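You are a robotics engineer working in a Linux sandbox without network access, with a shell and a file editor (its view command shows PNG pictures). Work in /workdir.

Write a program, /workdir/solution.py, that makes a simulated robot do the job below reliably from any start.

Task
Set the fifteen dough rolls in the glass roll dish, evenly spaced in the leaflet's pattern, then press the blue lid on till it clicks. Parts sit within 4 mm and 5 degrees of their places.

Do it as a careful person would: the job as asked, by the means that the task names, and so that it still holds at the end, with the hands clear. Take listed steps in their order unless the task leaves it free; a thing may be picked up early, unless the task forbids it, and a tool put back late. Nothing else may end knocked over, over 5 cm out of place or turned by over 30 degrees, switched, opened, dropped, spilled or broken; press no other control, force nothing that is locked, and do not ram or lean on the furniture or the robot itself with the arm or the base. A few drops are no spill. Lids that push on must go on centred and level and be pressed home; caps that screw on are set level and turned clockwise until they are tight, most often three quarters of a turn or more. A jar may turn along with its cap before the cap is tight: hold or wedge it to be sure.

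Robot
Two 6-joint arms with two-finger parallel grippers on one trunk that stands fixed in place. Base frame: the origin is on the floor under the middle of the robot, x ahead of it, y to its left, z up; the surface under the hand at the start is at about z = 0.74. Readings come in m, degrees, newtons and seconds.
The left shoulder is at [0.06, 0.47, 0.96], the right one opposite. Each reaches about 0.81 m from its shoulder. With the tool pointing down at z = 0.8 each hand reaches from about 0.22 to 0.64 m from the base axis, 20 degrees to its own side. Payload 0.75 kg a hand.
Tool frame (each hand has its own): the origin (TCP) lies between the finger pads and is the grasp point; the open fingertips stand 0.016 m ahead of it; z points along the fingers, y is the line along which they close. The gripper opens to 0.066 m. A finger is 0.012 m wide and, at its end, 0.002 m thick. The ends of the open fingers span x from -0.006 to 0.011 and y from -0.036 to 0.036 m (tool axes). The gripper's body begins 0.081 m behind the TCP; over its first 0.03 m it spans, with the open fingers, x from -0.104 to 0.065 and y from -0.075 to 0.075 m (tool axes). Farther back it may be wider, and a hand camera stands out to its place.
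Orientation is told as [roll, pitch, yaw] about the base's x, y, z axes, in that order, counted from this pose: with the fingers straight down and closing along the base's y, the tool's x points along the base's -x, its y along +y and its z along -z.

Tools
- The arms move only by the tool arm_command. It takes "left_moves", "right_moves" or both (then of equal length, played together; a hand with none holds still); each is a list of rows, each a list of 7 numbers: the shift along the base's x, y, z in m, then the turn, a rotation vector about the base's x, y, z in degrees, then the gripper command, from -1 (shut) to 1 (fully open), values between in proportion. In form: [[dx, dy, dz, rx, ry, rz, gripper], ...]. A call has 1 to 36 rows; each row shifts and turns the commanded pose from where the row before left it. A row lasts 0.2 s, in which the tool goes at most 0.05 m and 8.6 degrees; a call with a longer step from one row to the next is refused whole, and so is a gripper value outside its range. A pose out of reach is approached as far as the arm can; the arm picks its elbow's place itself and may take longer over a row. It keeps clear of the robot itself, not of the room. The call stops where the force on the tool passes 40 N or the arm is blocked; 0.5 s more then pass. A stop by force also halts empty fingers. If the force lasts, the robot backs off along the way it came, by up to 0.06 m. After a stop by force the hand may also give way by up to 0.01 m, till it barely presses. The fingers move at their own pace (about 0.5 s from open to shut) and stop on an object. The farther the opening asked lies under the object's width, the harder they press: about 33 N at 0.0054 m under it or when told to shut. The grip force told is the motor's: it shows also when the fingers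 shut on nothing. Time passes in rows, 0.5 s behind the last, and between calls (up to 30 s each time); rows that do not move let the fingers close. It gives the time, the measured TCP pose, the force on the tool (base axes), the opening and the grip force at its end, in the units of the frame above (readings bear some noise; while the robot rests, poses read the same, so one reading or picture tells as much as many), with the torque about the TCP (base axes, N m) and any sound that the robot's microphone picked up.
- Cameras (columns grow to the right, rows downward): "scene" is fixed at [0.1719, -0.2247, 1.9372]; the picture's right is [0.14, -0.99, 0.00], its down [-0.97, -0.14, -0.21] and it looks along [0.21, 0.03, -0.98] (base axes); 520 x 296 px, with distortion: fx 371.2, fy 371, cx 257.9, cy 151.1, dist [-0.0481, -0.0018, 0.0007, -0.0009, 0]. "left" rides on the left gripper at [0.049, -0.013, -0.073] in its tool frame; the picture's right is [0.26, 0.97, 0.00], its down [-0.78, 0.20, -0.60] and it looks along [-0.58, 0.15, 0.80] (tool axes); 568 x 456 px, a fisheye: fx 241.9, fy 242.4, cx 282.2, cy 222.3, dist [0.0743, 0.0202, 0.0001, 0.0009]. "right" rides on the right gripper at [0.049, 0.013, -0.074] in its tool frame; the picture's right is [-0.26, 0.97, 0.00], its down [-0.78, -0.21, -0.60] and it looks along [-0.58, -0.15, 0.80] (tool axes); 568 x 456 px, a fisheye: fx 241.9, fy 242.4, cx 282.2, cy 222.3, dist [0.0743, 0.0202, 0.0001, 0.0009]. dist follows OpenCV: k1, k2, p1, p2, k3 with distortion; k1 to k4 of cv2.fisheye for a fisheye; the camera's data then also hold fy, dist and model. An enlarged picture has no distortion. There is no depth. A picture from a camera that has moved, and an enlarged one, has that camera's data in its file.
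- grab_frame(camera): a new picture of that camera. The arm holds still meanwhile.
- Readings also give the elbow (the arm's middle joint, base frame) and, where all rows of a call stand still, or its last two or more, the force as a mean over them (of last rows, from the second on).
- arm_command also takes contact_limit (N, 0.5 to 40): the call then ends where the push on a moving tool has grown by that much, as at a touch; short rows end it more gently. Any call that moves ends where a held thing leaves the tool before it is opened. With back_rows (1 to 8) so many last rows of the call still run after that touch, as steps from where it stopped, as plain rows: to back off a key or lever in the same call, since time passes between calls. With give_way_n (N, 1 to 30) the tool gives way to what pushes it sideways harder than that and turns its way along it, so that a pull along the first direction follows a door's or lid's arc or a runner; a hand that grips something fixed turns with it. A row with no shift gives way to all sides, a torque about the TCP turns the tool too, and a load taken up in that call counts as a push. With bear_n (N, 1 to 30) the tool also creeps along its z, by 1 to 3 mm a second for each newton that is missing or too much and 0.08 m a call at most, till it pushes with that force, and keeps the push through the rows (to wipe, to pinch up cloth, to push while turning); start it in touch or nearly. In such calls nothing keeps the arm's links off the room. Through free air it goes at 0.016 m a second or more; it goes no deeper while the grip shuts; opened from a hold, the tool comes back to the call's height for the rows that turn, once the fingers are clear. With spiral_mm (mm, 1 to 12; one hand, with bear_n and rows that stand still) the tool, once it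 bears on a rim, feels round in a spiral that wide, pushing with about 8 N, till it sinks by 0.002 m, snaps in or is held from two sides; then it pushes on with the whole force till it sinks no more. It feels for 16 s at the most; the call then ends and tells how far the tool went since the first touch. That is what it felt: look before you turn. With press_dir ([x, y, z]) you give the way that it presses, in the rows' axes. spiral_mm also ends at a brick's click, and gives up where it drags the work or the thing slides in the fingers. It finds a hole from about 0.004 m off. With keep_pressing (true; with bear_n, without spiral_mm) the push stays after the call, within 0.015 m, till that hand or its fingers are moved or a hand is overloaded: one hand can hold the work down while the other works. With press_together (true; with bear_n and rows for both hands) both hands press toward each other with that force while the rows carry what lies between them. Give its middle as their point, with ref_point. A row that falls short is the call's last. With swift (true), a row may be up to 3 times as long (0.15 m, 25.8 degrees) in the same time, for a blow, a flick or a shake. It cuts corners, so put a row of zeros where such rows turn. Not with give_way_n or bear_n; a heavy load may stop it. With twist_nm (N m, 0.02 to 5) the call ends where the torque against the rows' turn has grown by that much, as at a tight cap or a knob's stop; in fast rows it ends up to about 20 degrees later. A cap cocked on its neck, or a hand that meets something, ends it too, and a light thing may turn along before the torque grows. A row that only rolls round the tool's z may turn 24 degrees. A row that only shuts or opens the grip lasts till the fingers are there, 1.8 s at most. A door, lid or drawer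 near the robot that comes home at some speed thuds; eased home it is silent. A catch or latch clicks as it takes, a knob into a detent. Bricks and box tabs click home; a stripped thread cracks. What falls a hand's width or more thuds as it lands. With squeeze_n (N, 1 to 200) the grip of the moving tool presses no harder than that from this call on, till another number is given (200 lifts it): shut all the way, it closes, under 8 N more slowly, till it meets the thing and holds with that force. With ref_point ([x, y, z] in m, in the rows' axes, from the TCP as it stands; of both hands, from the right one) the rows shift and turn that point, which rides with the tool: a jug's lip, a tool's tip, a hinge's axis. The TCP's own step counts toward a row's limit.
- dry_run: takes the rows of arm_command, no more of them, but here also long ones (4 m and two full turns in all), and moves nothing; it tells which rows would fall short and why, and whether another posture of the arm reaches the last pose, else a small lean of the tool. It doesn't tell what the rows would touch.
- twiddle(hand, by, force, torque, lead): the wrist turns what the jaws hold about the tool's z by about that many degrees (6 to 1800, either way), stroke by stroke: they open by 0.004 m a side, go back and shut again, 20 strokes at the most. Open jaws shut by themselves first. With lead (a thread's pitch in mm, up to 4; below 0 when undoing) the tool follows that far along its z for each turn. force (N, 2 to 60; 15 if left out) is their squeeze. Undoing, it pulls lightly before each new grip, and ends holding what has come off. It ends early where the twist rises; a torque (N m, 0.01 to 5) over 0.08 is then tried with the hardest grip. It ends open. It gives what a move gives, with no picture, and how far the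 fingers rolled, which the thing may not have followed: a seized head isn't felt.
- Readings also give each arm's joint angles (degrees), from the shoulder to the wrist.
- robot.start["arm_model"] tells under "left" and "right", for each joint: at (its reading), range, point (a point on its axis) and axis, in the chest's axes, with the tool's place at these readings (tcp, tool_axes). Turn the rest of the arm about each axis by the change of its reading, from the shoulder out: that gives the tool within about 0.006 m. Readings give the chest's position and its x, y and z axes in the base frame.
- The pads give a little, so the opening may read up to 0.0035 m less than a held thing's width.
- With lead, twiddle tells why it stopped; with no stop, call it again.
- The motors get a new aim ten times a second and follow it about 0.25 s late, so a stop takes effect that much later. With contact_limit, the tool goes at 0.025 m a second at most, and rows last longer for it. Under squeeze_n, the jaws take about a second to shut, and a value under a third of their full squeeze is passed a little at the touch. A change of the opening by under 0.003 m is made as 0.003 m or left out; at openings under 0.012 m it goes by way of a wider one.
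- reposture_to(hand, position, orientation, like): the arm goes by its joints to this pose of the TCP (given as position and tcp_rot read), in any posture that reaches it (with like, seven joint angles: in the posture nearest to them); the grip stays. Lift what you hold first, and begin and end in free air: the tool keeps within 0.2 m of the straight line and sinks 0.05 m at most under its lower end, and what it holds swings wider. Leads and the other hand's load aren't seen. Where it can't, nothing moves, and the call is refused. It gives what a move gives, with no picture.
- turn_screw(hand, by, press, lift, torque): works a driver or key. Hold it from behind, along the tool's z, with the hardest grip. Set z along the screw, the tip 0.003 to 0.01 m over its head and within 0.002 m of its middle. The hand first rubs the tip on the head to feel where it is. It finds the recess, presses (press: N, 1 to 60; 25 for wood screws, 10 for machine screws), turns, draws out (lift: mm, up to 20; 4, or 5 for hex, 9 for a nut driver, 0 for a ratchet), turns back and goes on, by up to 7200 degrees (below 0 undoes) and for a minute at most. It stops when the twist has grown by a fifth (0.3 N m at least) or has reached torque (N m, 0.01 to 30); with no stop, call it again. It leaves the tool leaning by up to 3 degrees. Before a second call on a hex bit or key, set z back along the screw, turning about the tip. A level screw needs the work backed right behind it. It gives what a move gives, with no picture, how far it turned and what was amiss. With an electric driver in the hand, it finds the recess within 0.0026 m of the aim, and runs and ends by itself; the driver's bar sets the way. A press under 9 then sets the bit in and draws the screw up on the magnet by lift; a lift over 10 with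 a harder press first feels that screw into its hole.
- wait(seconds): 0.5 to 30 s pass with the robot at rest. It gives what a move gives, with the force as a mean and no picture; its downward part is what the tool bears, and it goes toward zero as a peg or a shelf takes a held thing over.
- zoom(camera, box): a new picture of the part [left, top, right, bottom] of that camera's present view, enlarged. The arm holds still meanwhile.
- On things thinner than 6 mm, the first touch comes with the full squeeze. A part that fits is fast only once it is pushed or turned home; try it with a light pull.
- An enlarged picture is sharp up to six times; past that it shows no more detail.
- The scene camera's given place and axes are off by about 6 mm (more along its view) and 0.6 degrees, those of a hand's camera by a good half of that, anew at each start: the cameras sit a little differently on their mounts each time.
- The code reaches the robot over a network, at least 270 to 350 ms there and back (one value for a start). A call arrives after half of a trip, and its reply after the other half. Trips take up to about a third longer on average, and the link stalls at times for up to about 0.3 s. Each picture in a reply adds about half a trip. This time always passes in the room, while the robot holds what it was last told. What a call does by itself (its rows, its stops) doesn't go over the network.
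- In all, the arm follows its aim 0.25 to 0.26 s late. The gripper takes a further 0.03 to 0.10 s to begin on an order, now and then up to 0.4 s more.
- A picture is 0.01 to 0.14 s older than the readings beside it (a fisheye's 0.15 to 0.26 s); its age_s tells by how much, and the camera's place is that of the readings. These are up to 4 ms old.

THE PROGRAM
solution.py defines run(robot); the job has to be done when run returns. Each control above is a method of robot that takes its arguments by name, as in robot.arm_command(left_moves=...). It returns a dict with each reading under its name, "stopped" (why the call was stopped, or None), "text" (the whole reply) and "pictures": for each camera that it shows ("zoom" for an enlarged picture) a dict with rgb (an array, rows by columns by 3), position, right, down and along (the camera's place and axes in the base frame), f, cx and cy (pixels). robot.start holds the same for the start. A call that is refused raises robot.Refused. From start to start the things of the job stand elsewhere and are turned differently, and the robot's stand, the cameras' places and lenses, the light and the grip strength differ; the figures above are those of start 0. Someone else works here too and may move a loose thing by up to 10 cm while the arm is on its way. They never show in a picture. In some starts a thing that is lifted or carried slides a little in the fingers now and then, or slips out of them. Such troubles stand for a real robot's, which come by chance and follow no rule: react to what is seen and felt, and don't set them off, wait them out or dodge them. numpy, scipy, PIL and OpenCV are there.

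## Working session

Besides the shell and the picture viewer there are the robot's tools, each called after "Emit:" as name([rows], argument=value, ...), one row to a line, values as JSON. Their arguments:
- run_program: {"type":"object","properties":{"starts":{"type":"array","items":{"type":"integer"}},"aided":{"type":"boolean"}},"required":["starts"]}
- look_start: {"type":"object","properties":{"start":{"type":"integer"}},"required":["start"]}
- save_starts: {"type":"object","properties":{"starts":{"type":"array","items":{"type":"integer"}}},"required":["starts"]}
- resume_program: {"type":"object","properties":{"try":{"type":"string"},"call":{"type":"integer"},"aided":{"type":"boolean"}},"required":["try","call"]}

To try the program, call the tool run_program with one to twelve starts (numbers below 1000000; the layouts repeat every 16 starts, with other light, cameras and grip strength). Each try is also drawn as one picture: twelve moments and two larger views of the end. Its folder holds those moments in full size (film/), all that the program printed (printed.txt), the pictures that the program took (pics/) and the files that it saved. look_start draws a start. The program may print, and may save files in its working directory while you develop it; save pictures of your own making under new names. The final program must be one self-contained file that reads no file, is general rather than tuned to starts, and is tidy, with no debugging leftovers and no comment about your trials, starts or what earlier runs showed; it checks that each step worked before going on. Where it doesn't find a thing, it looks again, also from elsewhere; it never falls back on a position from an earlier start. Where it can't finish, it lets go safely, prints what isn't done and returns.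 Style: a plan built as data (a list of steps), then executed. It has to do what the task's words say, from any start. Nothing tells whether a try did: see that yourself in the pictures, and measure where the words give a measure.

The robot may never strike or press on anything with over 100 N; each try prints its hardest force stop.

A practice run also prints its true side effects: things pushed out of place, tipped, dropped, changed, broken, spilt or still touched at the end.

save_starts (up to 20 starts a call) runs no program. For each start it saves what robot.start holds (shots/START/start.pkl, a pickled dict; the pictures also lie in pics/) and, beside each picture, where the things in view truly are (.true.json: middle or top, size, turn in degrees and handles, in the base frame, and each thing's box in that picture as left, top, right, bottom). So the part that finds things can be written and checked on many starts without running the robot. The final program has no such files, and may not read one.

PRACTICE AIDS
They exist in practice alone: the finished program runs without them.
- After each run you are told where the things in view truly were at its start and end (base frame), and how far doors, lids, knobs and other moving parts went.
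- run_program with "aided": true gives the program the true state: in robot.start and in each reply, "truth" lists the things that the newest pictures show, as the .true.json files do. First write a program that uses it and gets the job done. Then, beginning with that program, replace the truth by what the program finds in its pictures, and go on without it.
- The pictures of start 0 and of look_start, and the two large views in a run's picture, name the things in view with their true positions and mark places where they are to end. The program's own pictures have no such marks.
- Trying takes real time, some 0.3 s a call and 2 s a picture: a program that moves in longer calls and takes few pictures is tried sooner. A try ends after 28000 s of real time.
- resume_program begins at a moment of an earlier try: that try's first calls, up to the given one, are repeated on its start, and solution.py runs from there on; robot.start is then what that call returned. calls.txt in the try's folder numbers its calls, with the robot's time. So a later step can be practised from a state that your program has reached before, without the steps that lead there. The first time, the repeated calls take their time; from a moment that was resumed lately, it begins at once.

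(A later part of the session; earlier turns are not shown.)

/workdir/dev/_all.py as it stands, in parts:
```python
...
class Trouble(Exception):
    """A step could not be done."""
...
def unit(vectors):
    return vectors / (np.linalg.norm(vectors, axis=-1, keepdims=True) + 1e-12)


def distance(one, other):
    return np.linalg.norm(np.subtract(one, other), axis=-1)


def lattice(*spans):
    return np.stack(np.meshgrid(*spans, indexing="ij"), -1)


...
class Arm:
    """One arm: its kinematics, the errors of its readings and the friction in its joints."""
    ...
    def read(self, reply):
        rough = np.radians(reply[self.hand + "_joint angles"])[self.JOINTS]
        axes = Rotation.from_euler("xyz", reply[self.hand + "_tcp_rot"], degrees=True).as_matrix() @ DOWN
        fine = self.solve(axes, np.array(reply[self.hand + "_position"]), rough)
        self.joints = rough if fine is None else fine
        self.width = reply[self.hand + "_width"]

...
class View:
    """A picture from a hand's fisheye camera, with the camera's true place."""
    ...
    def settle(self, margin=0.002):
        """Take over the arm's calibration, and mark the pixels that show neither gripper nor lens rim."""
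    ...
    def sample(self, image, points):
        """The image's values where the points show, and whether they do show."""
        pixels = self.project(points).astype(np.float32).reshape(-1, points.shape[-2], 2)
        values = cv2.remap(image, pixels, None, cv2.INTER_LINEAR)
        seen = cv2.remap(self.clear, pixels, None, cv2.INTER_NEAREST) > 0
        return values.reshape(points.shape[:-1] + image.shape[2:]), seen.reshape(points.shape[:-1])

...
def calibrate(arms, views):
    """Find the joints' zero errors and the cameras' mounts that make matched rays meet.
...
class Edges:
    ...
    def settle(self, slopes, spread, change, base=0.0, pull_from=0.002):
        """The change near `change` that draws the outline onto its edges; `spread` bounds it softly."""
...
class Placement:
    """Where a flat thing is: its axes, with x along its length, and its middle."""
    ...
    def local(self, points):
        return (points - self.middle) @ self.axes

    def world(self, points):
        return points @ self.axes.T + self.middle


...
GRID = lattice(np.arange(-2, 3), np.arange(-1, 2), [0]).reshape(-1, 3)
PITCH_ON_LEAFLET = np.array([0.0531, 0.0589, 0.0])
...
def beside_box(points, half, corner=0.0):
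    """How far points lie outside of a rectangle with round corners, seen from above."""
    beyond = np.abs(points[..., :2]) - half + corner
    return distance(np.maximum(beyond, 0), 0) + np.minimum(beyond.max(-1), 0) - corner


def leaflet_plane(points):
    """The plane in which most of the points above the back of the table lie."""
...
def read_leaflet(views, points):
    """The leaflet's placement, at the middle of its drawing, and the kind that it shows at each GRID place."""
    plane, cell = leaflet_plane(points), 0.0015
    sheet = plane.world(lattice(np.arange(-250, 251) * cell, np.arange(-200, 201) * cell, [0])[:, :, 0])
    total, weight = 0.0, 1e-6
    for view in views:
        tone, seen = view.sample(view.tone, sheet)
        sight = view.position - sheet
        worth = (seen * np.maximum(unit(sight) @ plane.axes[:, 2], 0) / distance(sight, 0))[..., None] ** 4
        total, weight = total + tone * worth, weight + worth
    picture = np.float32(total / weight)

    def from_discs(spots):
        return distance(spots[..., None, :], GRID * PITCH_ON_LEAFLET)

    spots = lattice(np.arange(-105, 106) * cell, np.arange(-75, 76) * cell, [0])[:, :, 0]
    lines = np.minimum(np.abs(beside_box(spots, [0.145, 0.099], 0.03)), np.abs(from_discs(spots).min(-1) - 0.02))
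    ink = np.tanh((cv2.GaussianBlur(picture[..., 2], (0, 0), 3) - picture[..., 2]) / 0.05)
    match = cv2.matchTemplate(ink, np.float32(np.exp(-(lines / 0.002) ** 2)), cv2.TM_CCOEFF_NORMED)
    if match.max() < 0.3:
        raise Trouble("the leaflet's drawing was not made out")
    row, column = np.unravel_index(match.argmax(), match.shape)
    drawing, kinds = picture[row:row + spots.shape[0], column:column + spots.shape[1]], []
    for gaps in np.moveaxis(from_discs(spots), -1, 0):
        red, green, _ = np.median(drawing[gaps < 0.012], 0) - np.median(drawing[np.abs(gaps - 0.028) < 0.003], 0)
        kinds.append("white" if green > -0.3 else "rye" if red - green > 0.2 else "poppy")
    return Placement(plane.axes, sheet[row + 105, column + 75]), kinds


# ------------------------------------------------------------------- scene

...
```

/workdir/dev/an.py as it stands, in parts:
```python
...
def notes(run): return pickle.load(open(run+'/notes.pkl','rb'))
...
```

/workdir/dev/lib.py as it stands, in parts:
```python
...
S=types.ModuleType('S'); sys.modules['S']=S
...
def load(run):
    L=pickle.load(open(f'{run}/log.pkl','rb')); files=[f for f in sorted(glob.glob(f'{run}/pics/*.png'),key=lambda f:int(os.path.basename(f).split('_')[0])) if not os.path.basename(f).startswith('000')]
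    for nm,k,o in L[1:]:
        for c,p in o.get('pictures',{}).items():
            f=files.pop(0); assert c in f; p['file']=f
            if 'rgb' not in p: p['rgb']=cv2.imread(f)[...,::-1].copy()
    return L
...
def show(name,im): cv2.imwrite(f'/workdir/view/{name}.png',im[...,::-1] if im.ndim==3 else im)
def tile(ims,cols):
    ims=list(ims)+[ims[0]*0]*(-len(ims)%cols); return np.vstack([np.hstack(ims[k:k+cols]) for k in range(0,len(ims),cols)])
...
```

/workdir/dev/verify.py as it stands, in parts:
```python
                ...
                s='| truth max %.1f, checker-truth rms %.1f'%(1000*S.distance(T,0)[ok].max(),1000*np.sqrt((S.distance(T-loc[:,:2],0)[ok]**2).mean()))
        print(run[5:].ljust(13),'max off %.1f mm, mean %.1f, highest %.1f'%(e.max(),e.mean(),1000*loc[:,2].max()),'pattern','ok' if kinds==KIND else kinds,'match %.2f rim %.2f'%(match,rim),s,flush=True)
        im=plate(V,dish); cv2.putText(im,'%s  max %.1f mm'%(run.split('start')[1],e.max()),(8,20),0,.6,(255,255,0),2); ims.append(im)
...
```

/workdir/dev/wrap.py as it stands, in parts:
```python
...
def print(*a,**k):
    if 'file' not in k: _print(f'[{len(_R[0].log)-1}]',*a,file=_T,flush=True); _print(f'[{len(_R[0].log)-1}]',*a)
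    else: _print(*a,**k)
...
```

View /workdir/runs/023_start112/film.png

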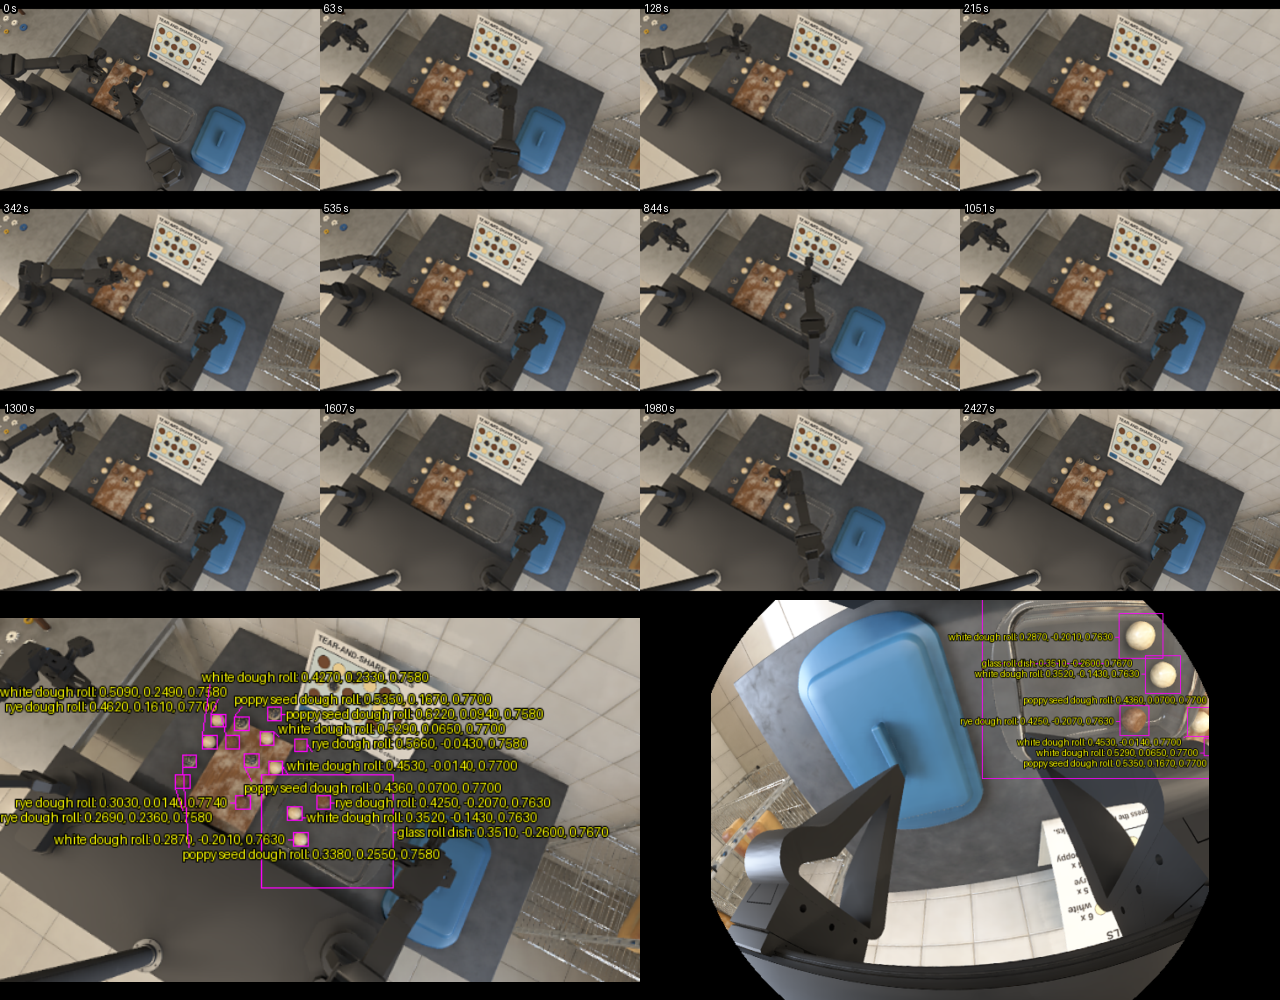

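```bash
cd /workdir && cat dev/an.py && cat dev/lib.py | head -60 && sed -n 1,60p dev/verify.py
```

```text
import sys; sys.path.insert(0,'dev')
from lib import *
def notes(run): return pickle.load(open(run+'/notes.pkl','rb'))
class Lazy:
    """views by call number, with the calibration valid at their time, made on demand"""
    def __init__(s,run,L,N):
        s.L=L; s.cals=[(n['n0'],n['cal']) for n in N if 'cal' in n and n['name']=='survey']; rb=types.SimpleNamespace(start=L[0][2]); s.arms={h:S.Arm(rb,h) for h in('left','right')}; s.files={}; s.cache={}
        files=[f for f in sorted(glob.glob(f'{run}/pics/*.png'),key=lambda f:int(os.path.basename(f).split('_')[0])) if not os.path.basename(f).startswith('000')]
        for n,(nm,k,o) in enumerate(L):
            for c in (o.get('pictures',{}) if n else []): s.files[n,c]=files.pop(0)
    def arm(s,h,n):
        import copy
        a=copy.copy(s.arms[h]); m=n
        while 'left_position' not in s.L[m][2]: m-=1
        a.read(s.L[m][2]); a.offsets,a.mount,a.stand=[c for n0,c in s.cals if n0<n][-1][h]; return a
    def between(s,a,b): return [s[n] for n in range(a+1,b+1) if s.L[n][0]=='grab_frame']
    def __getitem__(s,n):
        if n not in s.cache:
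            if len(s.cache)>60: s.cache.clear()
            c=s.L[n][1]['camera']; p=dict(s.L[n][2]['pictures'][c]); p['rgb']=cv2.imread(s.files[n,c])[...,::-1].copy(); v=s.cache[n]=S.View(p,s.arm(c,n)); v.n=n; v.truth=s.L[n][2].get('truth')
        return s.cache[n]
def views(run):
    L=pickle.load(open(run+'/log.pkl','rb')); N=notes(run); V=Lazy(run,L,N); return L,N,V.arms,V
def truth_at(L,n):
    while 'truth' not in L[n][2]: n-=1
    return L[n][2]['truth']
def mm(x): return ' '.join('%.1f'%(1000*a) for a in x)
if __name__=='__main__':
    run=sys.argv[1]; L=pickle.load(open(run+'/log.pkl','rb')); N=notes(run); a,b=(int(sys.argv[2]),int(sys.argv[3])) if len(sys.argv)>3 else (0,1e9)
    for n in N:
        if not a<=n['n0']<=b: continue
        k=n['name']; s=f"{n['n0']}-{n['n1']} {k} "
        if k=='trim': s='      '+s+n['hand'][0]+' err '+mm(n['tool'][1]-n['args'][0])
        elif k=='see_roll': s='    '+s+n['args'][1]['kind']+' moved '+mm(n['after'][1]['centre']-n['args'][1]['centre'])
        elif k=='see_held': s='    '+s+mm(n.get('out',[]))
        elif k=='see_dish': s='    '+s+mm(n['dish']['middle'])+' %.2f'%np.degrees(np.arctan2(n['dish']['axes'][1,0],n['dish']['axes'][0,0]))
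        elif k=='take': s='  '+s+f"{n['args'][0]} {n['args'][1]['kind']} {n['args'][1]['centre'].round(3)} {np.degrees(n['args'][2][3:]).round()}"
        elif k=='leave': s='  '+s+f"{n['args'][0]} {np.degrees(n['args'][1][3:]).round()} -> {n['args'][2].round(3)}"
        if '-s' in sys.argv and s.startswith('   ') and 'trouble' not in n: continue
        print(s,'!! '+n['trouble'] if 'trouble' in n else '')
import glob,pickle,sys,types,os
import numpy as np,cv2
np.set_printoptions(precision=4,suppress=True,linewidth=200)
S=types.ModuleType('S'); sys.modules['S']=S
exec(compile(''.join(open(f).read() for f in sorted(glob.glob('/workdir/src/p*.py'))),'/workdir/dev/_all.py','exec'),S.__dict__)
open('/workdir/dev/_all.py','w').write(''.join(open(f).read() for f in sorted(glob.glob('/workdir/src/p*.py'))))
def load(run):
    L=pickle.load(open(f'{run}/log.pkl','rb')); files=[f for f in sorted(glob.glob(f'{run}/pics/*.png'),key=lambda f:int(os.path.basename(f).split('_')[0])) if not os.path.basename(f).startswith('000')]
    for nm,k,o in L[1:]:
        for c,p in o.get('pictures',{}).items():
            f=files.pop(0); assert c in f; p['file']=f
            if 'rgb' not in p: p['rgb']=cv2.imread(f)[...,::-1].copy()
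    return L
def replay(L):
    rb=types.SimpleNamespace(start=L[0][2]); arms={h:S.Arm(rb,h) for h in('left','right')}; V=[]
    for n,(nm,k,o) in enumerate(L):
        if 'left_position' in o:
            for a in arms.values(): a.read(o)
        for c,p in o.get('pictures',{}).items():
            if c in arms and n: v=S.View(p,arms[c]); v.tag=nm; v.file=p['file']; v.n=n; v.truth=o.get('truth'); V.append(v)
    return arms,V
def show(name,im): cv2.imwrite(f'/workdir/view/{name}.png',im[...,::-1] if im.ndim==3 else im)
def tile(ims,cols):
    ims=list(ims)+[ims[0]*0]*(-len(ims)%cols); return np.vstack([np.hstack(ims[k:k+cols]) for k in range(0,len(ims),cols)])
def settled(run,n=20,force=False):
    L=load(run); arms,V=replay(L); f=f'{run}/cal.pkl'
    if force or not os.path.exists(f):
        np.save(f'{run}/points.npy',S.calibrate(list(arms.values()),V[:n])); pickle.dump({h:(a.offsets,a.mount,a.stand) for h,a in arms.items()},open(f,'wb'))
    for h,(o,m,st) in pickle.load(open(f,'rb')).items(): arms[h].offsets,arms[h].mount,arms[h].stand=o,m,st
    for v in V: v.settle()
    return L,arms,V
def ortho(v,c,yaw,z,hx,hy,res):
    a,b=np.meshgrid(np.arange(-hx,hx,res),np.arange(hy,-hy,-res)); cs,sn=np.cos(np.radians(yaw)),np.sin(np.radians(yaw))
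    X=np.stack([c[0]+a*cs-b*sn,c[1]+a*sn+b*cs,a*0+z],-1); uv=v.project(X).astype(np.float32)
    return cv2.remap(v.rgb,uv[...,0],uv[...,1],cv2.INTER_CUBIC)
def tri(vs,pxs):
    A=np.zeros((3,3));b=np.zeros(3)
    for v,p in zip(vs,pxs):
        d=v.rays(np.array(p,float)); M=np.eye(3)-np.outer(d,d); A+=M; b+=M@v.position
    return np.linalg.solve(A,b)

from scipy.spatial.transform import Rotation as Ro
def truth_rolls(T):
    return [dict(t,kind=t['name'].split()[0],c=np.array(t['centre'])-[0,0,0.004*np.cos(np.radians(t['tilt']))]) for t in T if 'dough' in t['name']]
def align(V,T):
    """rigid map truth -> my frame"""
    A=np.array([t['c'] for t in T if not t['tilt']]); C=np.array([S.fit_roll(V,c,0.009,0.004)[0] for c in A]); w=np.ones(len(A))
    for _ in range(4):
        ma,mc=np.average(A,0,w),np.average(C,0,w); R=Ro.align_vectors(C-mc,A-ma,weights=w)[0].as_matrix(); sh=mc-R@ma; w=1/(1+(np.linalg.norm(A@R.T+sh-C,axis=1)/0.002)**2)
    return R,sh
def dataset(pat='runs/007_*'):
    out=[]
    for run in sorted(glob.glob(pat)):
        L,arms,V=settled(run); T=truth_rolls(L[0][2]['truth']); f=run+'/align.pkl'
        if not os.path.exists(f): pickle.dump(align(V[:20],T),open(f,'wb'))
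        R,sh=pickle.load(open(f,'rb'))
        for t in T: t['p']=R@t['c']+sh
        out.append(types.SimpleNamespace(run=run,L=L,arms=arms,V=V,T=T,R=R,sh=sh))
    return out
def crop(v,c,half=0.04,n=160):
# measure the rolls against the dish's rim in a run's last pictures of the open dish; uses no arm calibration
import sys,json; sys.path.insert(0,'dev')
from lib import *
from scipy.optimize import minimize
class Pic(S.View):
    def __init__(s,f):
        p=json.load(open(f[:-3]+'json')); s.rgb=cv2.imread(f)[...,::-1].copy(); s.tone=cv2.GaussianBlur(np.log(s.rgb.astype(np.float32)+20),(0,0),0.8)
        s.focal=np.array([p['f'],p['fy']]); s.middle=np.array([p['cx'],p['cy']]); s.bend=np.r_[p['dist'][3::-1],1.0]
        s.axes=S.Rotation.from_matrix(np.array([p[k] for k in('right','down','along')]).T).as_matrix(); s.position=np.array(p['position'])
        m=S.Rotation.from_matrix(np.array([[-.26,.97,0],[-.78,-.21,-.6],[-.58,-.15,.8]]).T).as_matrix(); ax=s.axes@m.T; s.tcp=s.position-ax@[.049,.013,-.074]
        h,w=s.rgb.shape[:2]; r=s.rays(np.stack(np.meshgrid(np.arange(w),np.arange(h)),-1)); s.clear=((r@s.axes[:,2]>.47)&(r@ax[:,2]>.2)).astype(np.uint8); s.clear[[0,1,-2,-1]]=0; s.clear[:,[0,1,-2,-1]]=0
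        for fg in s.project(S.finger_slices(0.056,0.006)@ax.T+s.tcp):
            for pr in zip(fg,fg[1:]): cv2.fillConvexPoly(s.clear,cv2.convexHull(np.vstack(pr).round().astype(np.int32)),0)
    def nudge(s,c): s.axes=S.turn(c[3:])@s.axes; s.position=s.position+c[:3]
def pictures(run):
    F=sorted(glob.glob(run+'/pics/*.png'),key=lambda f:int(os.path.basename(f).split('_')[0])); k=max(i for i,f in enumerate(F) if 'left' in f)
    ok=['right' in f and .96<json.load(open(f[:-3]+'json'))['position'][2]<1.02 for f in F[:k]]; k=max(i for i in range(len(ok)) if sum(ok[i:i+4])==4)
    return [Pic(f) for f in F[k:k+4]]
def coarse(v,C):
    g=np.hypot(*[np.abs(cv2.Sobel(v.tone,cv2.CV_32F,*w)).sum(-1) for w in((1,0),(0,1))]); lum=v.tone[...,0]
    P=[]
    for c in C:
        r,s=S.facing(v,c,24); t=S.RADIUS/S.distance(c,v.position); P.append(c+S.RADIUS*(r*np.sqrt(1-t*t)-t*s))
    P=np.array(P); inner=C[:,None]+(P-C[:,None])*0.6; a0,p0=v.axes,v.position; g=np.minimum(g,np.percentile(g,93))
    def cost(c,im):
        v.axes,v.position=a0,p0; v.nudge(np.r_[c[3:]*.002,c[:3]*.01] if len(c)>3 else np.r_[0,0,0,c*.01]); e,se=v.sample(im,P); i,si=v.sample(im,inner); w=(se&si)*(S.distance(C,p0)<.27)[:,None]
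        l,_=v.sample(lum,inner); u=w.sum()+20; t=WHITE[:,None]-(WHITE[:,None]*w).sum()/u
        return -((e-0.6*i)*w).sum()/u/g.max()-2*(t*(l-(l*w).sum()/max(w.sum(),1))*w).sum()/u+2e-4*(c[3:]**2).sum()
    b=cv2.GaussianBlur(g,(0,0),2.5); G=S.lattice(*[np.arange(-16,16.1,2)]*2,np.arange(-8,8.1,4)).reshape(-1,3); G=G[np.argsort([cost(c,b) for c in G])[:4]]
    R=[minimize(cost,np.r_[c,0,0,0],args=(b,),method='Powell',options=dict(xtol=.05,ftol=1e-3)) for c in G]; cost(min(R,key=lambda r:r.fun).x,b)
KIND='rye white rye white poppy white poppy rye poppy white poppy white rye white rye'.split()
WHITE=np.array([k=='white' for k in KIND],float)
def measure(run,yaw=-90):
    V=pictures(run); mid=np.mean([v.tcp for v in V],0)-[.015,0,0]; mid[2]=S.DISH_RIM; dish=S.Placement(S.turn(S.UP*np.radians(yaw)),mid)
    ideal=dish.world(S.GRID*S.PITCH_IN_DISH+S.UP*(S.FOOT-S.DISH_DEPTH)); C=ideal.copy()
    for v in V: coarse(v,C)
    n=6*len(V); spread=np.r_[np.tile([.01]*3+[.04]*3,len(V)),[.02]*30]
    for it in range(7):
        steps=np.arange(-.008,.00801,.0005); E,J,B=[],[],[]
        for i,v in enumerate(V):
            e,sl=S.DISH.edges([v],dish,.008); j=np.zeros((len(sl),n+30)); j[:,6*i:6*i+3]=-sl[:,:3]; j[:,6*i+3:6*i+6]=-(sl[:,3:]+np.cross(dish.middle-v.position,sl[:,:3])); E.append(e.strengths*1.3); J.append(j); B.append(np.zeros(len(sl)))
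            for k,c in enumerate(C):
                e,nm,si=S.roll_edges([v],c,.008)
                if not len(nm): continue
                b=S.roll_outline(nm,si,S.UP)-S.RADIUS; j=np.zeros((len(nm),n+30)); j[:,6*i:6*i+3]=-nm; j[:,6*i+3:6*i+6]=-np.cross(c-v.position,nm); j[:,n+2*k:n+2*k+2]=nm[:,:2]*(it>1); E.append(e.strengths); J.append(j); B.append(b)
        J=np.vstack(J)
        if it==1:   # slide the rim alone onto its edges before anything is freed
            d2=S.DISH.fit(V,dish,search=.008)[0]; d2=S.DISH.fit(V,d2)[0]; dish=d2; continue
        c=S.Edges(np.vstack(E)*(1 if it else (np.concatenate([np.full(len(b),len(b)<=36) for b in B]))[:,None]),steps).settle(J,spread,np.zeros(n+30),np.concatenate(B),pull_from=.003 if it<3 else .002)
        for i,v in enumerate(V): v.nudge(c[6*i:6*i+6])
        C[:,:2]+=c[n:].reshape(-1,2)
    fits=[S.fit_roll(V,c,.004,.004,kind=k) for c,k in zip(C,KIND)]; C=np.array([f[0] for f in fits]); loc=dish.local(C)-S.GRID*S.PITCH_IN_DISH-S.UP*(S.FOOT-S.DISH_DEPTH)
    kinds=[min(S.LOOKS,key=lambda k:S.unlikeness(S.appearance(V,c),k)) for c in C]
    return V,dish,loc,kinds,min(f[1] for f in fits),S.DISH.fit(V,dish,.002)[1]
def plate(V,dish):
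    a=S.lattice(np.arange(.125,-.125,-.001),np.arange(-.2,.2,.001),[S.FOOT-S.DISH_DEPTH+.004])[:,:,0][...,[1,0,2]]; P=dish.world(a); best=np.full(P.shape[:2],-9.); im=np.zeros(P.shape[:2]+(3,),np.uint8)
    cell=dish.world(np.concatenate([np.clip(np.round(a[...,:2]/S.PITCH_IN_DISH[:2]),[-2,-1],[2,1])*S.PITCH_IN_DISH[:2],a[...,2:]],-1))
    for v in V:
        px,_=v.sample(v.rgb,P); ring=np.mean([v.sample(v.rgb,cell+d)[1] for d in([.02,0,0],[-.02,0,0],[0,.02,0],[0,-.02,0],[0,0,0])],0); w=S.unit(v.position-cell)[...,2]+ring; im[w>best]=px[w>best]; best=np.maximum(w,best)
    for g in S.GRID*S.PITCH_IN_DISH: cv2.circle(im,(int(round(200+1000*g[0])),int(round(125-1000*g[1]))),26,(0,255,0),1,cv2.LINE_AA)
```

```bash
cd /workdir && cat > dev/lf.py <<'EOF'
# cache (views' calibration, points) of surveys, for work on the leaflet reader
import sys; sys.path.insert(0,'dev')
from an import *
def survey_views(run,which):
    L=pickle.load(open(run+'/log.pkl','rb')); N=notes(run); n=[x for x in N if x['name']=='survey'][which]
    rb=types.SimpleNamespace(start=L[0][2]); arms={h:S.Arm(rb,h) for h in('left','right')}
    files=[f for f in sorted(glob.glob(f'{run}/pics/*.png'),key=lambda f:int(os.path.basename(f).split('_')[0])) if not os.path.basename(f).startswith('000')]
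    V=[]
    for k,(nm,kw,o) in enumerate(L[:n['n1']+1]):
        if k>=n['n0']-3 and 'left_position' in o:
            for a in arms.values(): a.read(o)
        for c,p in (o.get('pictures',{}).items() if k else []):
            f=files.pop(0)
            if k>n['n0'] and len(V)<21:
                p=dict(p); p['rgb']=cv2.imread(f)[...,::-1].copy(); V.append(S.View(p,arms[c]))
    f=f'{run}/lf{which}.pkl'
    if not os.path.exists(f):
        pts=S.calibrate(list(arms.values()),V); pickle.dump((pts,{h:(a.offsets,a.mount,a.stand) for h,a in arms.items()}),open(f,'wb'))
    pts,cal=pickle.load(open(f,'rb'))
    for h,c in cal.items(): arms[h].offsets,arms[h].mount,arms[h].stand=c
    for v in V: v.settle()
    return V,pts,n
def rectified(views,plane,cell=0.0015):
    sheet=plane.world(S.lattice(np.arange(-250,251)*cell,np.arange(-200,201)*cell,[0])[:,:,0]); total,weight=0.,1e-6
    for view in views:
        tone,seen=view.sample(view.tone,sheet); sight=view.position-sheet
        worth=(seen*np.maximum(S.unit(sight)@plane.axes[:,2],0)/S.distance(sight,0))[...,None]**4
        total,weight=total+tone*worth,weight+worth
    return np.float32(total/weight)
def score(picture,cell=0.0015):
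    fd=lambda s:S.distance(s[...,None,:],S.GRID*S.PITCH_ON_LEAFLET)
    spots=S.lattice(np.arange(-105,106)*cell,np.arange(-75,76)*cell,[0])[:,:,0]
    lines=np.minimum(np.abs(S.beside_box(spots,[0.145,0.099],0.03)),np.abs(fd(spots).min(-1)-0.02))
    ink=np.tanh((cv2.GaussianBlur(picture[...,2],(0,0),3)-picture[...,2])/0.05)
    return cv2.matchTemplate(ink,np.float32(np.exp(-(lines/0.002)**2)),cv2.TM_CCOEFF_NORMED).max()
if __name__=='__main__':
    run=sys.argv[1]; ims=[]
    for w in map(int,sys.argv[2:]):
        V,pts,n=survey_views(run,w); pl=S.leaflet_plane(pts); P=rectified(V,pl)
        box=pts[np.all((pts>[0.5,-0.8,0.8])&(pts<[1.0,0.5,1.05]),axis=1)]
        print(w,n.get('trouble'),len(V),'pts',len(box),'on plane',(np.abs(pl.local(box)[:,2])<.003).sum(),'normal',pl.axes[:,2],'middle',pl.middle,'match %.2f'%score(P))
        ims.append(np.clip(np.exp(P)-20,0,255).astype(np.uint8).swapaxes(0,1)[::-1].copy())
    show('a',tile(ims,3))
EOF
timeout 500 python3 dev/lf.py runs/023_start112 0 1 2 3 4 6
```

```text
0 the leaflet's drawing was not made out 21 pts 124 on plane 109 normal [-0.8661  0.0429  0.498 ] middle [ 0.7345 -0.1735  0.8833] match 0.26
1 the leaflet's drawing was not made out 21 pts 161 on plane 131 normal [-0.8723  0.0433  0.487 ] middle [ 0.7268 -0.2077  0.8749] match 0.29
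2 the leaflet's drawing was not made out 21 pts 134 on plane 102 normal [-0.8682  0.0368  0.4949] middle [ 0.7356 -0.2074  0.8889] match 0.23
3 the leaflet's drawing was not made out 21 pts 143 on plane 109 normal [-0.8638  0.0378  0.5024] middle [ 0.7254 -0.2365  0.8723] match 0.30
4 the leaflet's drawing was not made out 21 pts 122 on plane 105 normal [-0.8688  0.0396  0.4935] middle [ 0.7389 -0.2111  0.8926] match 0.25
6 None 21 pts 127 on plane 104 normal [-0.8673  0.0396  0.4963] middle [ 0.7348 -0.2262  0.8889] match 0.29
```

View /workdir/view/a.png

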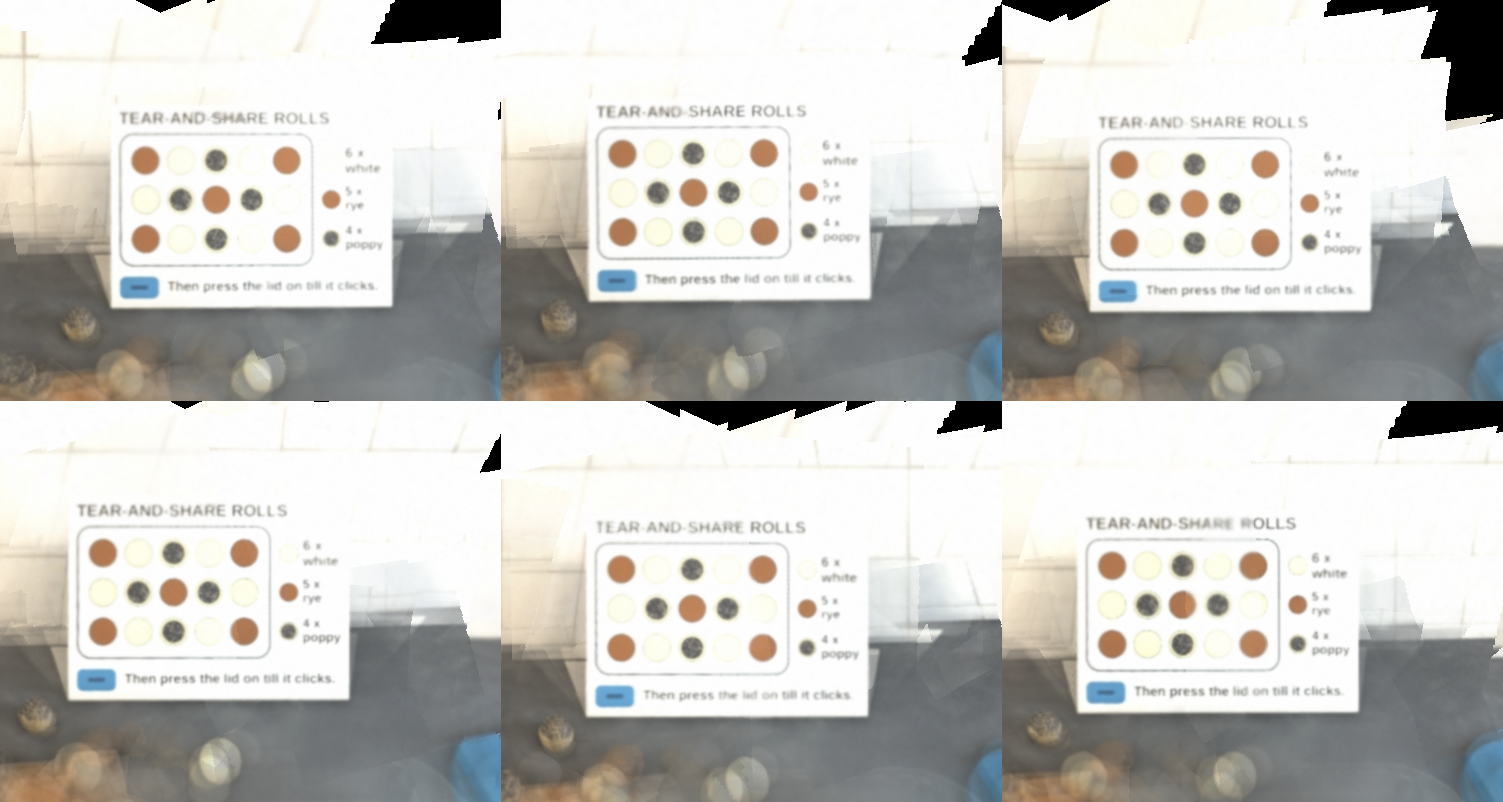

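```bash
cd /workdir && ls runs/*/log.pkl | sed 's#runs/##; s#_start.*##' | sort | uniq -c | tr '\n' ' '; df -h /workdir | tail -1
cat > dev/lf2.py <<'EOF'
import sys; sys.path.insert(0,'dev')
from lf import *
part=int(sys.argv[1]); seen={}
for run in sorted(glob.glob('runs/0[12]*_start*')):
    if os.path.exists(run+'/notes.pkl') and int(run[5:8])>=11: seen[run.split('start')[1]]=run
for run in list(seen.values())[part::2]:
    if os.path.exists(run+'/leaf.pkl'): continue
    try:
        V,pts,n=survey_views(run,0); pl=S.leaflet_plane(pts); P=rectified(V,pl); pickle.dump(P.astype(np.float16),open(run+'/leaf.pkl','wb')); print(run,'%.2f'%score(P),flush=True)
    except Exception as e: print(run,repr(e),flush=True)
EOF
(OMP_NUM_THREADS=1 timeout 560 python3 dev/lf2.py 0 > /tmp/lf0.txt 2>&1 &  OMP_NUM_THREADS=1 timeout 560 python3 dev/lf2.py 1 > /tmp/lf1.txt 2>&1; wait); cat /tmp/lf0.txt /tmp/lf1.txt | sed 's#runs/##' | sort -k2 | tr '\n' ';'
```

```text
      1 003       2 004       2 005       1 006      12 007       2 008       1 009       4 010       3 011      12 012      12 013       1 014       1 015      12 016       8 017       5 018       6 020       8 021       6 023 /dev/vda        252G  9.9G   72G  13% /
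023_start112 0.26;012_start66 0.31;013_start84 0.32;012_start68 0.33;018_start110 0.37;018_start5 0.37;013_start86 0.38;014_start82 0.38;018_start101 0.38;020_start219 0.38;016_start98 0.39;012_start59 0.40;013_start89 0.40;016_start107 0.40;017_start62 0.40;021_start83 0.40;013_start87 0.41;018_start14 0.41;023_start127 0.41;017_start94 0.42;023_start121 0.42;016_start97 0.43;021_start48 0.43;021_start92 0.43;011_start57 0.44;013_start80 0.44;015_start95 0.44;021_start49 0.44;012_start61 0.45;012_start70 0.45;016_start104 0.45;017_start37 0.45;020_start210 0.45;023_start124 0.45;016_start111 0.46;020_start105 0.46;021_start58 0.46;021_start60 0.46;013_start90 0.47;016_start102 0.47;016_start103 0.47;018_start53 0.47;021_start51 0.47;021_start55 0.47;023_start115 0.47;016_start100 0.48;013_start93 0.49;023_start118 0.50;012_start63 0.51;016_start109 0.51;
```

Emit:
save_starts(starts=[300,301,302,303,304,305,306,307,308,309,310,311,312,313,314,315,316,317,318,319])

```text
shots/300: start.pkl, pics/000_scene.true.json, pics/000_right.true.json, pics/000_left.true.json
shots/301: start.pkl, pics/000_scene.true.json, pics/000_right.true.json, pics/000_left.true.json
shots/302: start.pkl, pics/000_scene.true.json, pics/000_right.true.json, pics/000_left.true.json
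shots/303: start.pkl, pics/000_scene.true.json, pics/000_right.true.json, pics/000_left.true.json
shots/304: start.pkl, pics/000_scene.true.json, pics/000_right.true.json, pics/000_left.true.json
shots/305: start.pkl, pics/000_scene.true.json, pics/000_right.true.json, pics/000_left.true.json
shots/306: start.pkl, pics/000_scene.true.json, pics/000_right.true.json, pics/000_left.true.json
shots/307: start.pkl, pics/000_scene.true.json, pics/000_right.true.json, pics/000_left.true.json
shots/308: start.pkl, pics/000_scene.true.json, pics/000_right.true.json, pics/000_left.true.json
shots/309: start.pkl, pics/000_scene.true.json, pics/000_right.true.json, pics/000_left.true.json
shots/310: start.pkl, pics/000_scene.true.json, pics/000_right.true.json, pics/000_left.true.json
shots/311: start.pkl, pics/000_scene.true.json, pics/000_right.true.json, pics/000_left.true.json
shots/312: start.pkl, pics/000_scene.true.json, pics/000_right.true.json, pics/000_left.true.json
shots/313: start.pkl, pics/000_scene.true.json, pics/000_right.true.json, pics/000_left.true.json
shots/314: start.pkl, pics/000_scene.true.json, pics/000_right.true.json, pics/000_left.true.json
shots/315: start.pkl, pics/000_scene.true.json, pics/000_right.true.json, pics/000_left.true.json
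shots/316: start.pkl, pics/000_scene.true.json, pics/000_right.true.json, pics/000_left.true.json
shots/317: start.pkl, pics/000_scene.true.json, pics/000_right.true.json, pics/000_left.true.json
shots/318: start.pkl, pics/000_scene.true.json, pics/000_right.true.json, pics/000_left.true.json
shots/319: start.pkl, pics/000_scene.true.json, pics/000_right.true.json, pics/000_left.true.json
```

```bash
cd /workdir && cat > dev/lf3.py <<'EOF'
import sys; sys.path.insert(0,'dev')
from lf import *
cell=.0015; fd=lambda s:S.distance(s[...,None,:],S.GRID*S.PITCH_ON_LEAFLET)
spots=S.lattice(np.arange(-105,106)*cell,np.arange(-75,76)*cell,[0])[:,:,0]; D=fd(spots); near=D.min(-1); frame=np.abs(S.beside_box(spots,[0.145,0.099],0.03))
def ink(p,s=3,k=.05): return np.tanh((cv2.GaussianBlur(p[...,2],(0,0),s)-p[...,2])/k)
def hat(p,n,k): b=p[...,2].copy(); return np.tanh(cv2.morphologyEx(b,cv2.MORPH_BLACKHAT,cv2.getStructuringElement(cv2.MORPH_ELLIPSE,(n,n)))/k)
g=lambda d,w:np.float32(np.exp(-(d/w)**2))
mt=lambda a,t:cv2.matchTemplate(np.float32(a),np.float32(t),cv2.TM_CCOEFF_NORMED)
W={'old':lambda p:mt(ink(p),g(np.minimum(frame,abs(near-.02)),.002)),
 'r18':lambda p:mt(ink(p),g(np.minimum(frame,abs(near-.018)),.0025)),
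 'r17':lambda p:mt(ink(p),g(np.minimum(frame,abs(near-.017)),.003)),
 'fill6':lambda p:mt(ink(p,6),np.maximum(g(frame,.0025),near<.021)),
 'fill10':lambda p:mt(ink(p,10),np.maximum(g(frame,.0025),near<.021)),
 'hat.05':lambda p:mt(hat(p,35,.05),np.maximum(g(frame,.003),near<.022)),
 'hat.1':lambda p:mt(hat(p,35,.1),np.maximum(g(frame,.003),near<.022)),
 'hat.2':lambda p:mt(hat(p,35,.2),np.maximum(g(frame,.003),near<.022)),
 'hat.4':lambda p:mt(hat(p,35,.4),np.maximum(g(frame,.003),near<.022)),
}
R={k:[] for k in W}; C=[]; KIND='rye white rye white poppy white poppy rye poppy white poppy white rye white rye'.split()
files=sorted(glob.glob('runs/*/leaf.pkl'))
for f in files:
    p=np.float32(pickle.load(open(f,'rb'))); ref=None
    for k,fn in W.items():
        m=fn(p); r,c=np.unravel_index(m.argmax(),m.shape); ref=ref or (r,c); top=m.max(); m[max(r-10,0):r+11,max(c-10,0):c+11]=-1; R[k].append((top,m.max(),r-ref[0],c-ref[1]))
    r,c=ref; d=p[r:r+211,c:c+151]
    C.append([np.median(d[x<.012],0)-np.median(d[abs(x-.028)<.003],0) for x in np.moveaxis(D,-1,0)])
for k,v in R.items(): v=np.array(v); print(f'{k:8} top min {v[:,0].min():.2f} med {np.median(v[:,0]):.2f} | second max {v[:,1].max():.2f} | ratio min {(v[:,0]/v[:,1]).min():.2f} | shift max {abs(v[:,2:]).max(0)}')
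C=np.array(C)
for k in('white','rye','poppy'):
    x=C[:,np.array(KIND)==k].reshape(-1,3); print(k,'green %.2f..%.2f'%(x[:,1].min(),x[:,1].max()),'r-g %.2f..%.2f'%((x[:,0]-x[:,1]).min(),(x[:,0]-x[:,1]).max()))
EOF
timeout 500 python3 dev/lf3.py
```

```text
old      top min 0.26 med 0.44 | second max 0.34 | ratio min 1.29 | shift max [0. 0.]
r18      top min 0.43 med 0.53 | second max 0.38 | ratio min 1.42 | shift max [1. 1.]
r17      top min 0.50 med 0.56 | second max 0.43 | ratio min 1.38 | shift max [1. 1.]
fill6    top min 0.72 med 0.83 | second max 0.67 | ratio min 1.27 | shift max [1. 1.]
fill10   top min 0.72 med 0.88 | second max 0.71 | ratio min 1.25 | shift max [1. 1.]
hat.05   top min 0.65 med 0.83 | second max 0.70 | ratio min 1.23 | shift max [1. 1.]
hat.1    top min 0.68 med 0.89 | second max 0.72 | ratio min 1.24 | shift max [1. 1.]
hat.2    top min 0.68 med 0.91 | second max 0.75 | ratio min 1.23 | shift max [1. 1.]
hat.4    top min 0.66 med 0.87 | second max 0.72 | ratio min 1.22 | shift max [1. 1.]
white green -0.03..0.03 r-g -0.00..0.13
rye green -0.89..-0.38 r-g 0.31..0.44
poppy green -1.04..-0.46 r-g -0.01..0.17
```

```bash
cd /workdir && cp -r src dev/src_bak5 && f=$(grep -l 'def read_leaflet' src/p*.py) && python3 - "$f" <<'EOF'
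import sys
f=sys.argv[1]; s=open(f).read()
old=s[s.index("    def from_discs(spots):"):s.index("    return Placement(plane.axes, sheet[row + 105, column + 75]), kinds")]
new='''    spots = lattice(np.arange(-105, 106) * cell, np.arange(-75, 76) * cell, [0])[:, :, 0]
    from_discs = distance(spots, (GRID * PITCH_ON_LEAFLET)[:, None, None])
    frame = np.exp(-(beside_box(spots, [0.145, 0.099], 0.03) / 0.0025) ** 2)
    ink = np.tanh((cv2.GaussianBlur(picture[..., 2], (0, 0), 6) - picture[..., 2]) / 0.05)
    match = cv2.matchTemplate(ink, np.float32(np.maximum(frame, from_discs.min(0) < 0.021)), cv2.TM_CCOEFF_NORMED)
    if match.max() < 0.5:
        raise Trouble("the leaflet's drawing was not made out")
    row, column = np.unravel_index(match.argmax(), match.shape)
    drawing = picture[row:row + spots.shape[0], column:column + spots.shape[1]]
    red, green, _ = np.transpose([np.median(drawing[gaps < 0.012], 0)
                                  - np.median(drawing[np.abs(gaps - 0.028) < 0.003], 0) for gaps in from_discs])
    dark, redness = green < 0.3 * green.min(), red - green
    brown = redness > (redness[dark].min() + redness[dark].max()) / 2
    kinds = np.select([~dark, brown], ["white", "rye"], "poppy").tolist()
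'''
open(f,'w').write(s.replace(old,new))
EOF
cat > dev/lf4.py <<'EOF'
import sys; sys.path.insert(0,'dev')
from lf import *
KIND='rye white rye white poppy white poppy rye poppy white poppy white rye white rye'.split()
jobs=[(os.path.dirname(f),int(f.split('lf')[-1][:-4])) for f in sorted(glob.glob('runs/*/lf*.pkl'))][int(sys.argv[1])::2]; ok=0
for run,w in jobs:
    V,pts,n=survey_views(run,w); pl,k=S.read_leaflet(V,pts); good=k==KIND; ok+=good
    off=S.distance(pl.middle,n['scene']['leaflet']['middle']) if 'scene' in n and 'trouble' not in n else 0
    if not good or off>.004: print(run,w,k,off)
print(ok,'of',len(jobs))
EOF
(OMP_NUM_THREADS=1 timeout 560 python3 dev/lf4.py 0 &  OMP_NUM_THREADS=1 timeout 560 python3 dev/lf4.py 1; wait)
```

```text
27 of 27
28 of 28
```

Emit:
save_starts(starts=[320,321,322,323,324,325,326,327,328,329,330,331,332,333,334,335,336,337,338,339])

```text
shots/320: start.pkl, pics/000_scene.true.json, pics/000_right.true.json, pics/000_left.true.json
shots/321: start.pkl, pics/000_scene.true.json, pics/000_right.true.json, pics/000_left.true.json
shots/322: start.pkl, pics/000_scene.true.json, pics/000_right.true.json, pics/000_left.true.json
shots/323: start.pkl, pics/000_scene.true.json, pics/000_right.true.json, pics/000_left.true.json
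shots/324: start.pkl, pics/000_scene.true.json, pics/000_right.true.json, pics/000_left.true.json
shots/325: start.pkl, pics/000_scene.true.json, pics/000_right.true.json, pics/000_left.true.json
shots/326: start.pkl, pics/000_scene.true.json, pics/000_right.true.json, pics/000_left.true.json
shots/327: start.pkl, pics/000_scene.true.json, pics/000_right.true.json, pics/000_left.true.json
shots/328: start.pkl, pics/000_scene.true.json, pics/000_right.true.json, pics/000_left.true.json
shots/329: start.pkl, pics/000_scene.true.json, pics/000_right.true.json, pics/000_left.true.json
shots/330: start.pkl, pics/000_scene.true.json, pics/000_right.true.json, pics/000_left.true.json
shots/331: start.pkl, pics/000_scene.true.json, pics/000_right.true.json, pics/000_left.true.json
shots/332: start.pkl, pics/000_scene.true.json, pics/000_right.true.json, pics/000_left.true.json
shots/333: start.pkl, pics/000_scene.true.json, pics/000_right.true.json, pics/000_left.true.json
shots/334: start.pkl, pics/000_scene.true.json, pics/000_right.true.json, pics/000_left.true.json
shots/335: start.pkl, pics/000_scene.true.json, pics/000_right.true.json, pics/000_left.true.json
shots/336: start.pkl, pics/000_scene.true.json, pics/000_right.true.json, pics/000_left.true.json
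shots/337: start.pkl, pics/000_scene.true.json, pics/000_right.true.json, pics/000_left.true.json
shots/338: start.pkl, pics/000_scene.true.json, pics/000_right.true.json, pics/000_left.true.json
shots/339: start.pkl, pics/000_scene.true.json, pics/000_right.true.json, pics/000_left.true.json
```

Emit:
save_starts(starts=[340,341,342,343,344,345,346,347,348,349,350,351,352,353,354,355,356,357,358,359])

```text
shots/340: start.pkl, pics/000_scene.true.json, pics/000_right.true.json, pics/000_left.true.json
shots/341: start.pkl, pics/000_scene.true.json, pics/000_right.true.json, pics/000_left.true.json
shots/342: start.pkl, pics/000_scene.true.json, pics/000_right.true.json, pics/000_left.true.json
shots/343: start.pkl, pics/000_scene.true.json, pics/000_right.true.json, pics/000_left.true.json
shots/344: start.pkl, pics/000_scene.true.json, pics/000_right.true.json, pics/000_left.true.json
shots/345: start.pkl, pics/000_scene.true.json, pics/000_right.true.json, pics/000_left.true.json
shots/346: start.pkl, pics/000_scene.true.json, pics/000_right.true.json, pics/000_left.true.json
shots/347: start.pkl, pics/000_scene.true.json, pics/000_right.true.json, pics/000_left.true.json
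shots/348: start.pkl, pics/000_scene.true.json, pics/000_right.true.json, pics/000_left.true.json
shots/349: start.pkl, pics/000_scene.true.json, pics/000_right.true.json, pics/000_left.true.json
shots/350: start.pkl, pics/000_scene.true.json, pics/000_right.true.json, pics/000_left.true.json
shots/351: start.pkl, pics/000_scene.true.json, pics/000_right.true.json, pics/000_left.true.json
shots/352: start.pkl, pics/000_scene.true.json, pics/000_right.true.json, pics/000_left.true.json
shots/353: start.pkl, pics/000_scene.true.json, pics/000_right.true.json, pics/000_left.true.json
shots/354: start.pkl, pics/000_scene.true.json, pics/000_right.true.json, pics/000_left.true.json
shots/355: start.pkl, pics/000_scene.true.json, pics/000_right.true.json, pics/000_left.true.json
shots/356: start.pkl, pics/000_scene.true.json, pics/000_right.true.json, pics/000_left.true.json
shots/357: start.pkl, pics/000_scene.true.json, pics/000_right.true.json, pics/000_left.true.json
shots/358: start.pkl, pics/000_scene.true.json, pics/000_right.true.json, pics/000_left.true.json
shots/359: start.pkl, pics/000_scene.true.json, pics/000_right.true.json, pics/000_left.true.json
```

Emit:
save_starts(starts=[360,361,362,363,364,365,366,367,368,369,370,371,372,373,374,375,376,377,378,379])

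```text
shots/360: start.pkl, pics/000_scene.true.json, pics/000_right.true.json, pics/000_left.true.json
shots/361: start.pkl, pics/000_scene.true.json, pics/000_right.true.json, pics/000_left.true.json
shots/362: start.pkl, pics/000_scene.true.json, pics/000_right.true.json, pics/000_left.true.json
shots/363: start.pkl, pics/000_scene.true.json, pics/000_right.true.json, pics/000_left.true.json
shots/364: start.pkl, pics/000_scene.true.json, pics/000_right.true.json, pics/000_left.true.json
shots/365: start.pkl, pics/000_scene.true.json, pics/000_right.true.json, pics/000_left.true.json
shots/366: start.pkl, pics/000_scene.true.json, pics/000_right.true.json, pics/000_left.true.json
shots/367: start.pkl, pics/000_scene.true.json, pics/000_right.true.json, pics/000_left.true.json
shots/368: start.pkl, pics/000_scene.true.json, pics/000_right.true.json, pics/000_left.true.json
shots/369: start.pkl, pics/000_scene.true.json, pics/000_right.true.json, pics/000_left.true.json
shots/370: start.pkl, pics/000_scene.true.json, pics/000_right.true.json, pics/000_left.true.json
shots/371: start.pkl, pics/000_scene.true.json, pics/000_right.true.json, pics/000_left.true.json
shots/372: start.pkl, pics/000_scene.true.json, pics/000_right.true.json, pics/000_left.true.json
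shots/373: start.pkl, pics/000_scene.true.json, pics/000_right.true.json, pics/000_left.true.json
shots/374: start.pkl, pics/000_scene.true.json, pics/000_right.true.json, pics/000_left.true.json
shots/375: start.pkl, pics/000_scene.true.json, pics/000_right.true.json, pics/000_left.true.json
shots/376: start.pkl, pics/000_scene.true.json, pics/000_right.true.json, pics/000_left.true.json
shots/377: start.pkl, pics/000_scene.true.json, pics/000_right.true.json, pics/000_left.true.json
shots/378: start.pkl, pics/000_scene.true.json, pics/000_right.true.json, pics/000_left.true.json
shots/379: start.pkl, pics/000_scene.true.json, pics/000_right.true.json, pics/000_left.true.json
```

Emit:
save_starts(starts=[380,381,382,383,384,385,386,387,388,389,390,391,392,393,394,395,396,397,398,399])

```text
shots/380: start.pkl, pics/000_scene.true.json, pics/000_right.true.json, pics/000_left.true.json
shots/381: start.pkl, pics/000_scene.true.json, pics/000_right.true.json, pics/000_left.true.json
shots/382: start.pkl, pics/000_scene.true.json, pics/000_right.true.json, pics/000_left.true.json
shots/383: start.pkl, pics/000_scene.true.json, pics/000_right.true.json, pics/000_left.true.json
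shots/384: start.pkl, pics/000_scene.true.json, pics/000_right.true.json, pics/000_left.true.json
shots/385: start.pkl, pics/000_scene.true.json, pics/000_right.true.json, pics/000_left.true.json
shots/386: start.pkl, pics/000_scene.true.json, pics/000_right.true.json, pics/000_left.true.json
shots/387: start.pkl, pics/000_scene.true.json, pics/000_right.true.json, pics/000_left.true.json
shots/388: start.pkl, pics/000_scene.true.json, pics/000_right.true.json, pics/000_left.true.json
shots/389: start.pkl, pics/000_scene.true.json, pics/000_right.true.json, pics/000_left.true.json
shots/390: start.pkl, pics/000_scene.true.json, pics/000_right.true.json, pics/000_left.true.json
shots/391: start.pkl, pics/000_scene.true.json, pics/000_right.true.json, pics/000_left.true.json
shots/392: start.pkl, pics/000_scene.true.json, pics/000_right.true.json, pics/000_left.true.json
shots/393: start.pkl, pics/000_scene.true.json, pics/000_right.true.json, pics/000_left.true.json
shots/394: start.pkl, pics/000_scene.true.json, pics/000_right.true.json, pics/000_left.true.json
shots/395: start.pkl, pics/000_scene.true.json, pics/000_right.true.json, pics/000_left.true.json
shots/396: start.pkl, pics/000_scene.true.json, pics/000_right.true.json, pics/000_left.true.json
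shots/397: start.pkl, pics/000_scene.true.json, pics/000_right.true.json, pics/000_left.true.json
shots/398: start.pkl, pics/000_scene.true.json, pics/000_right.true.json, pics/000_left.true.json
shots/399: start.pkl, pics/000_scene.true.json, pics/000_right.true.json, pics/000_left.true.json
```

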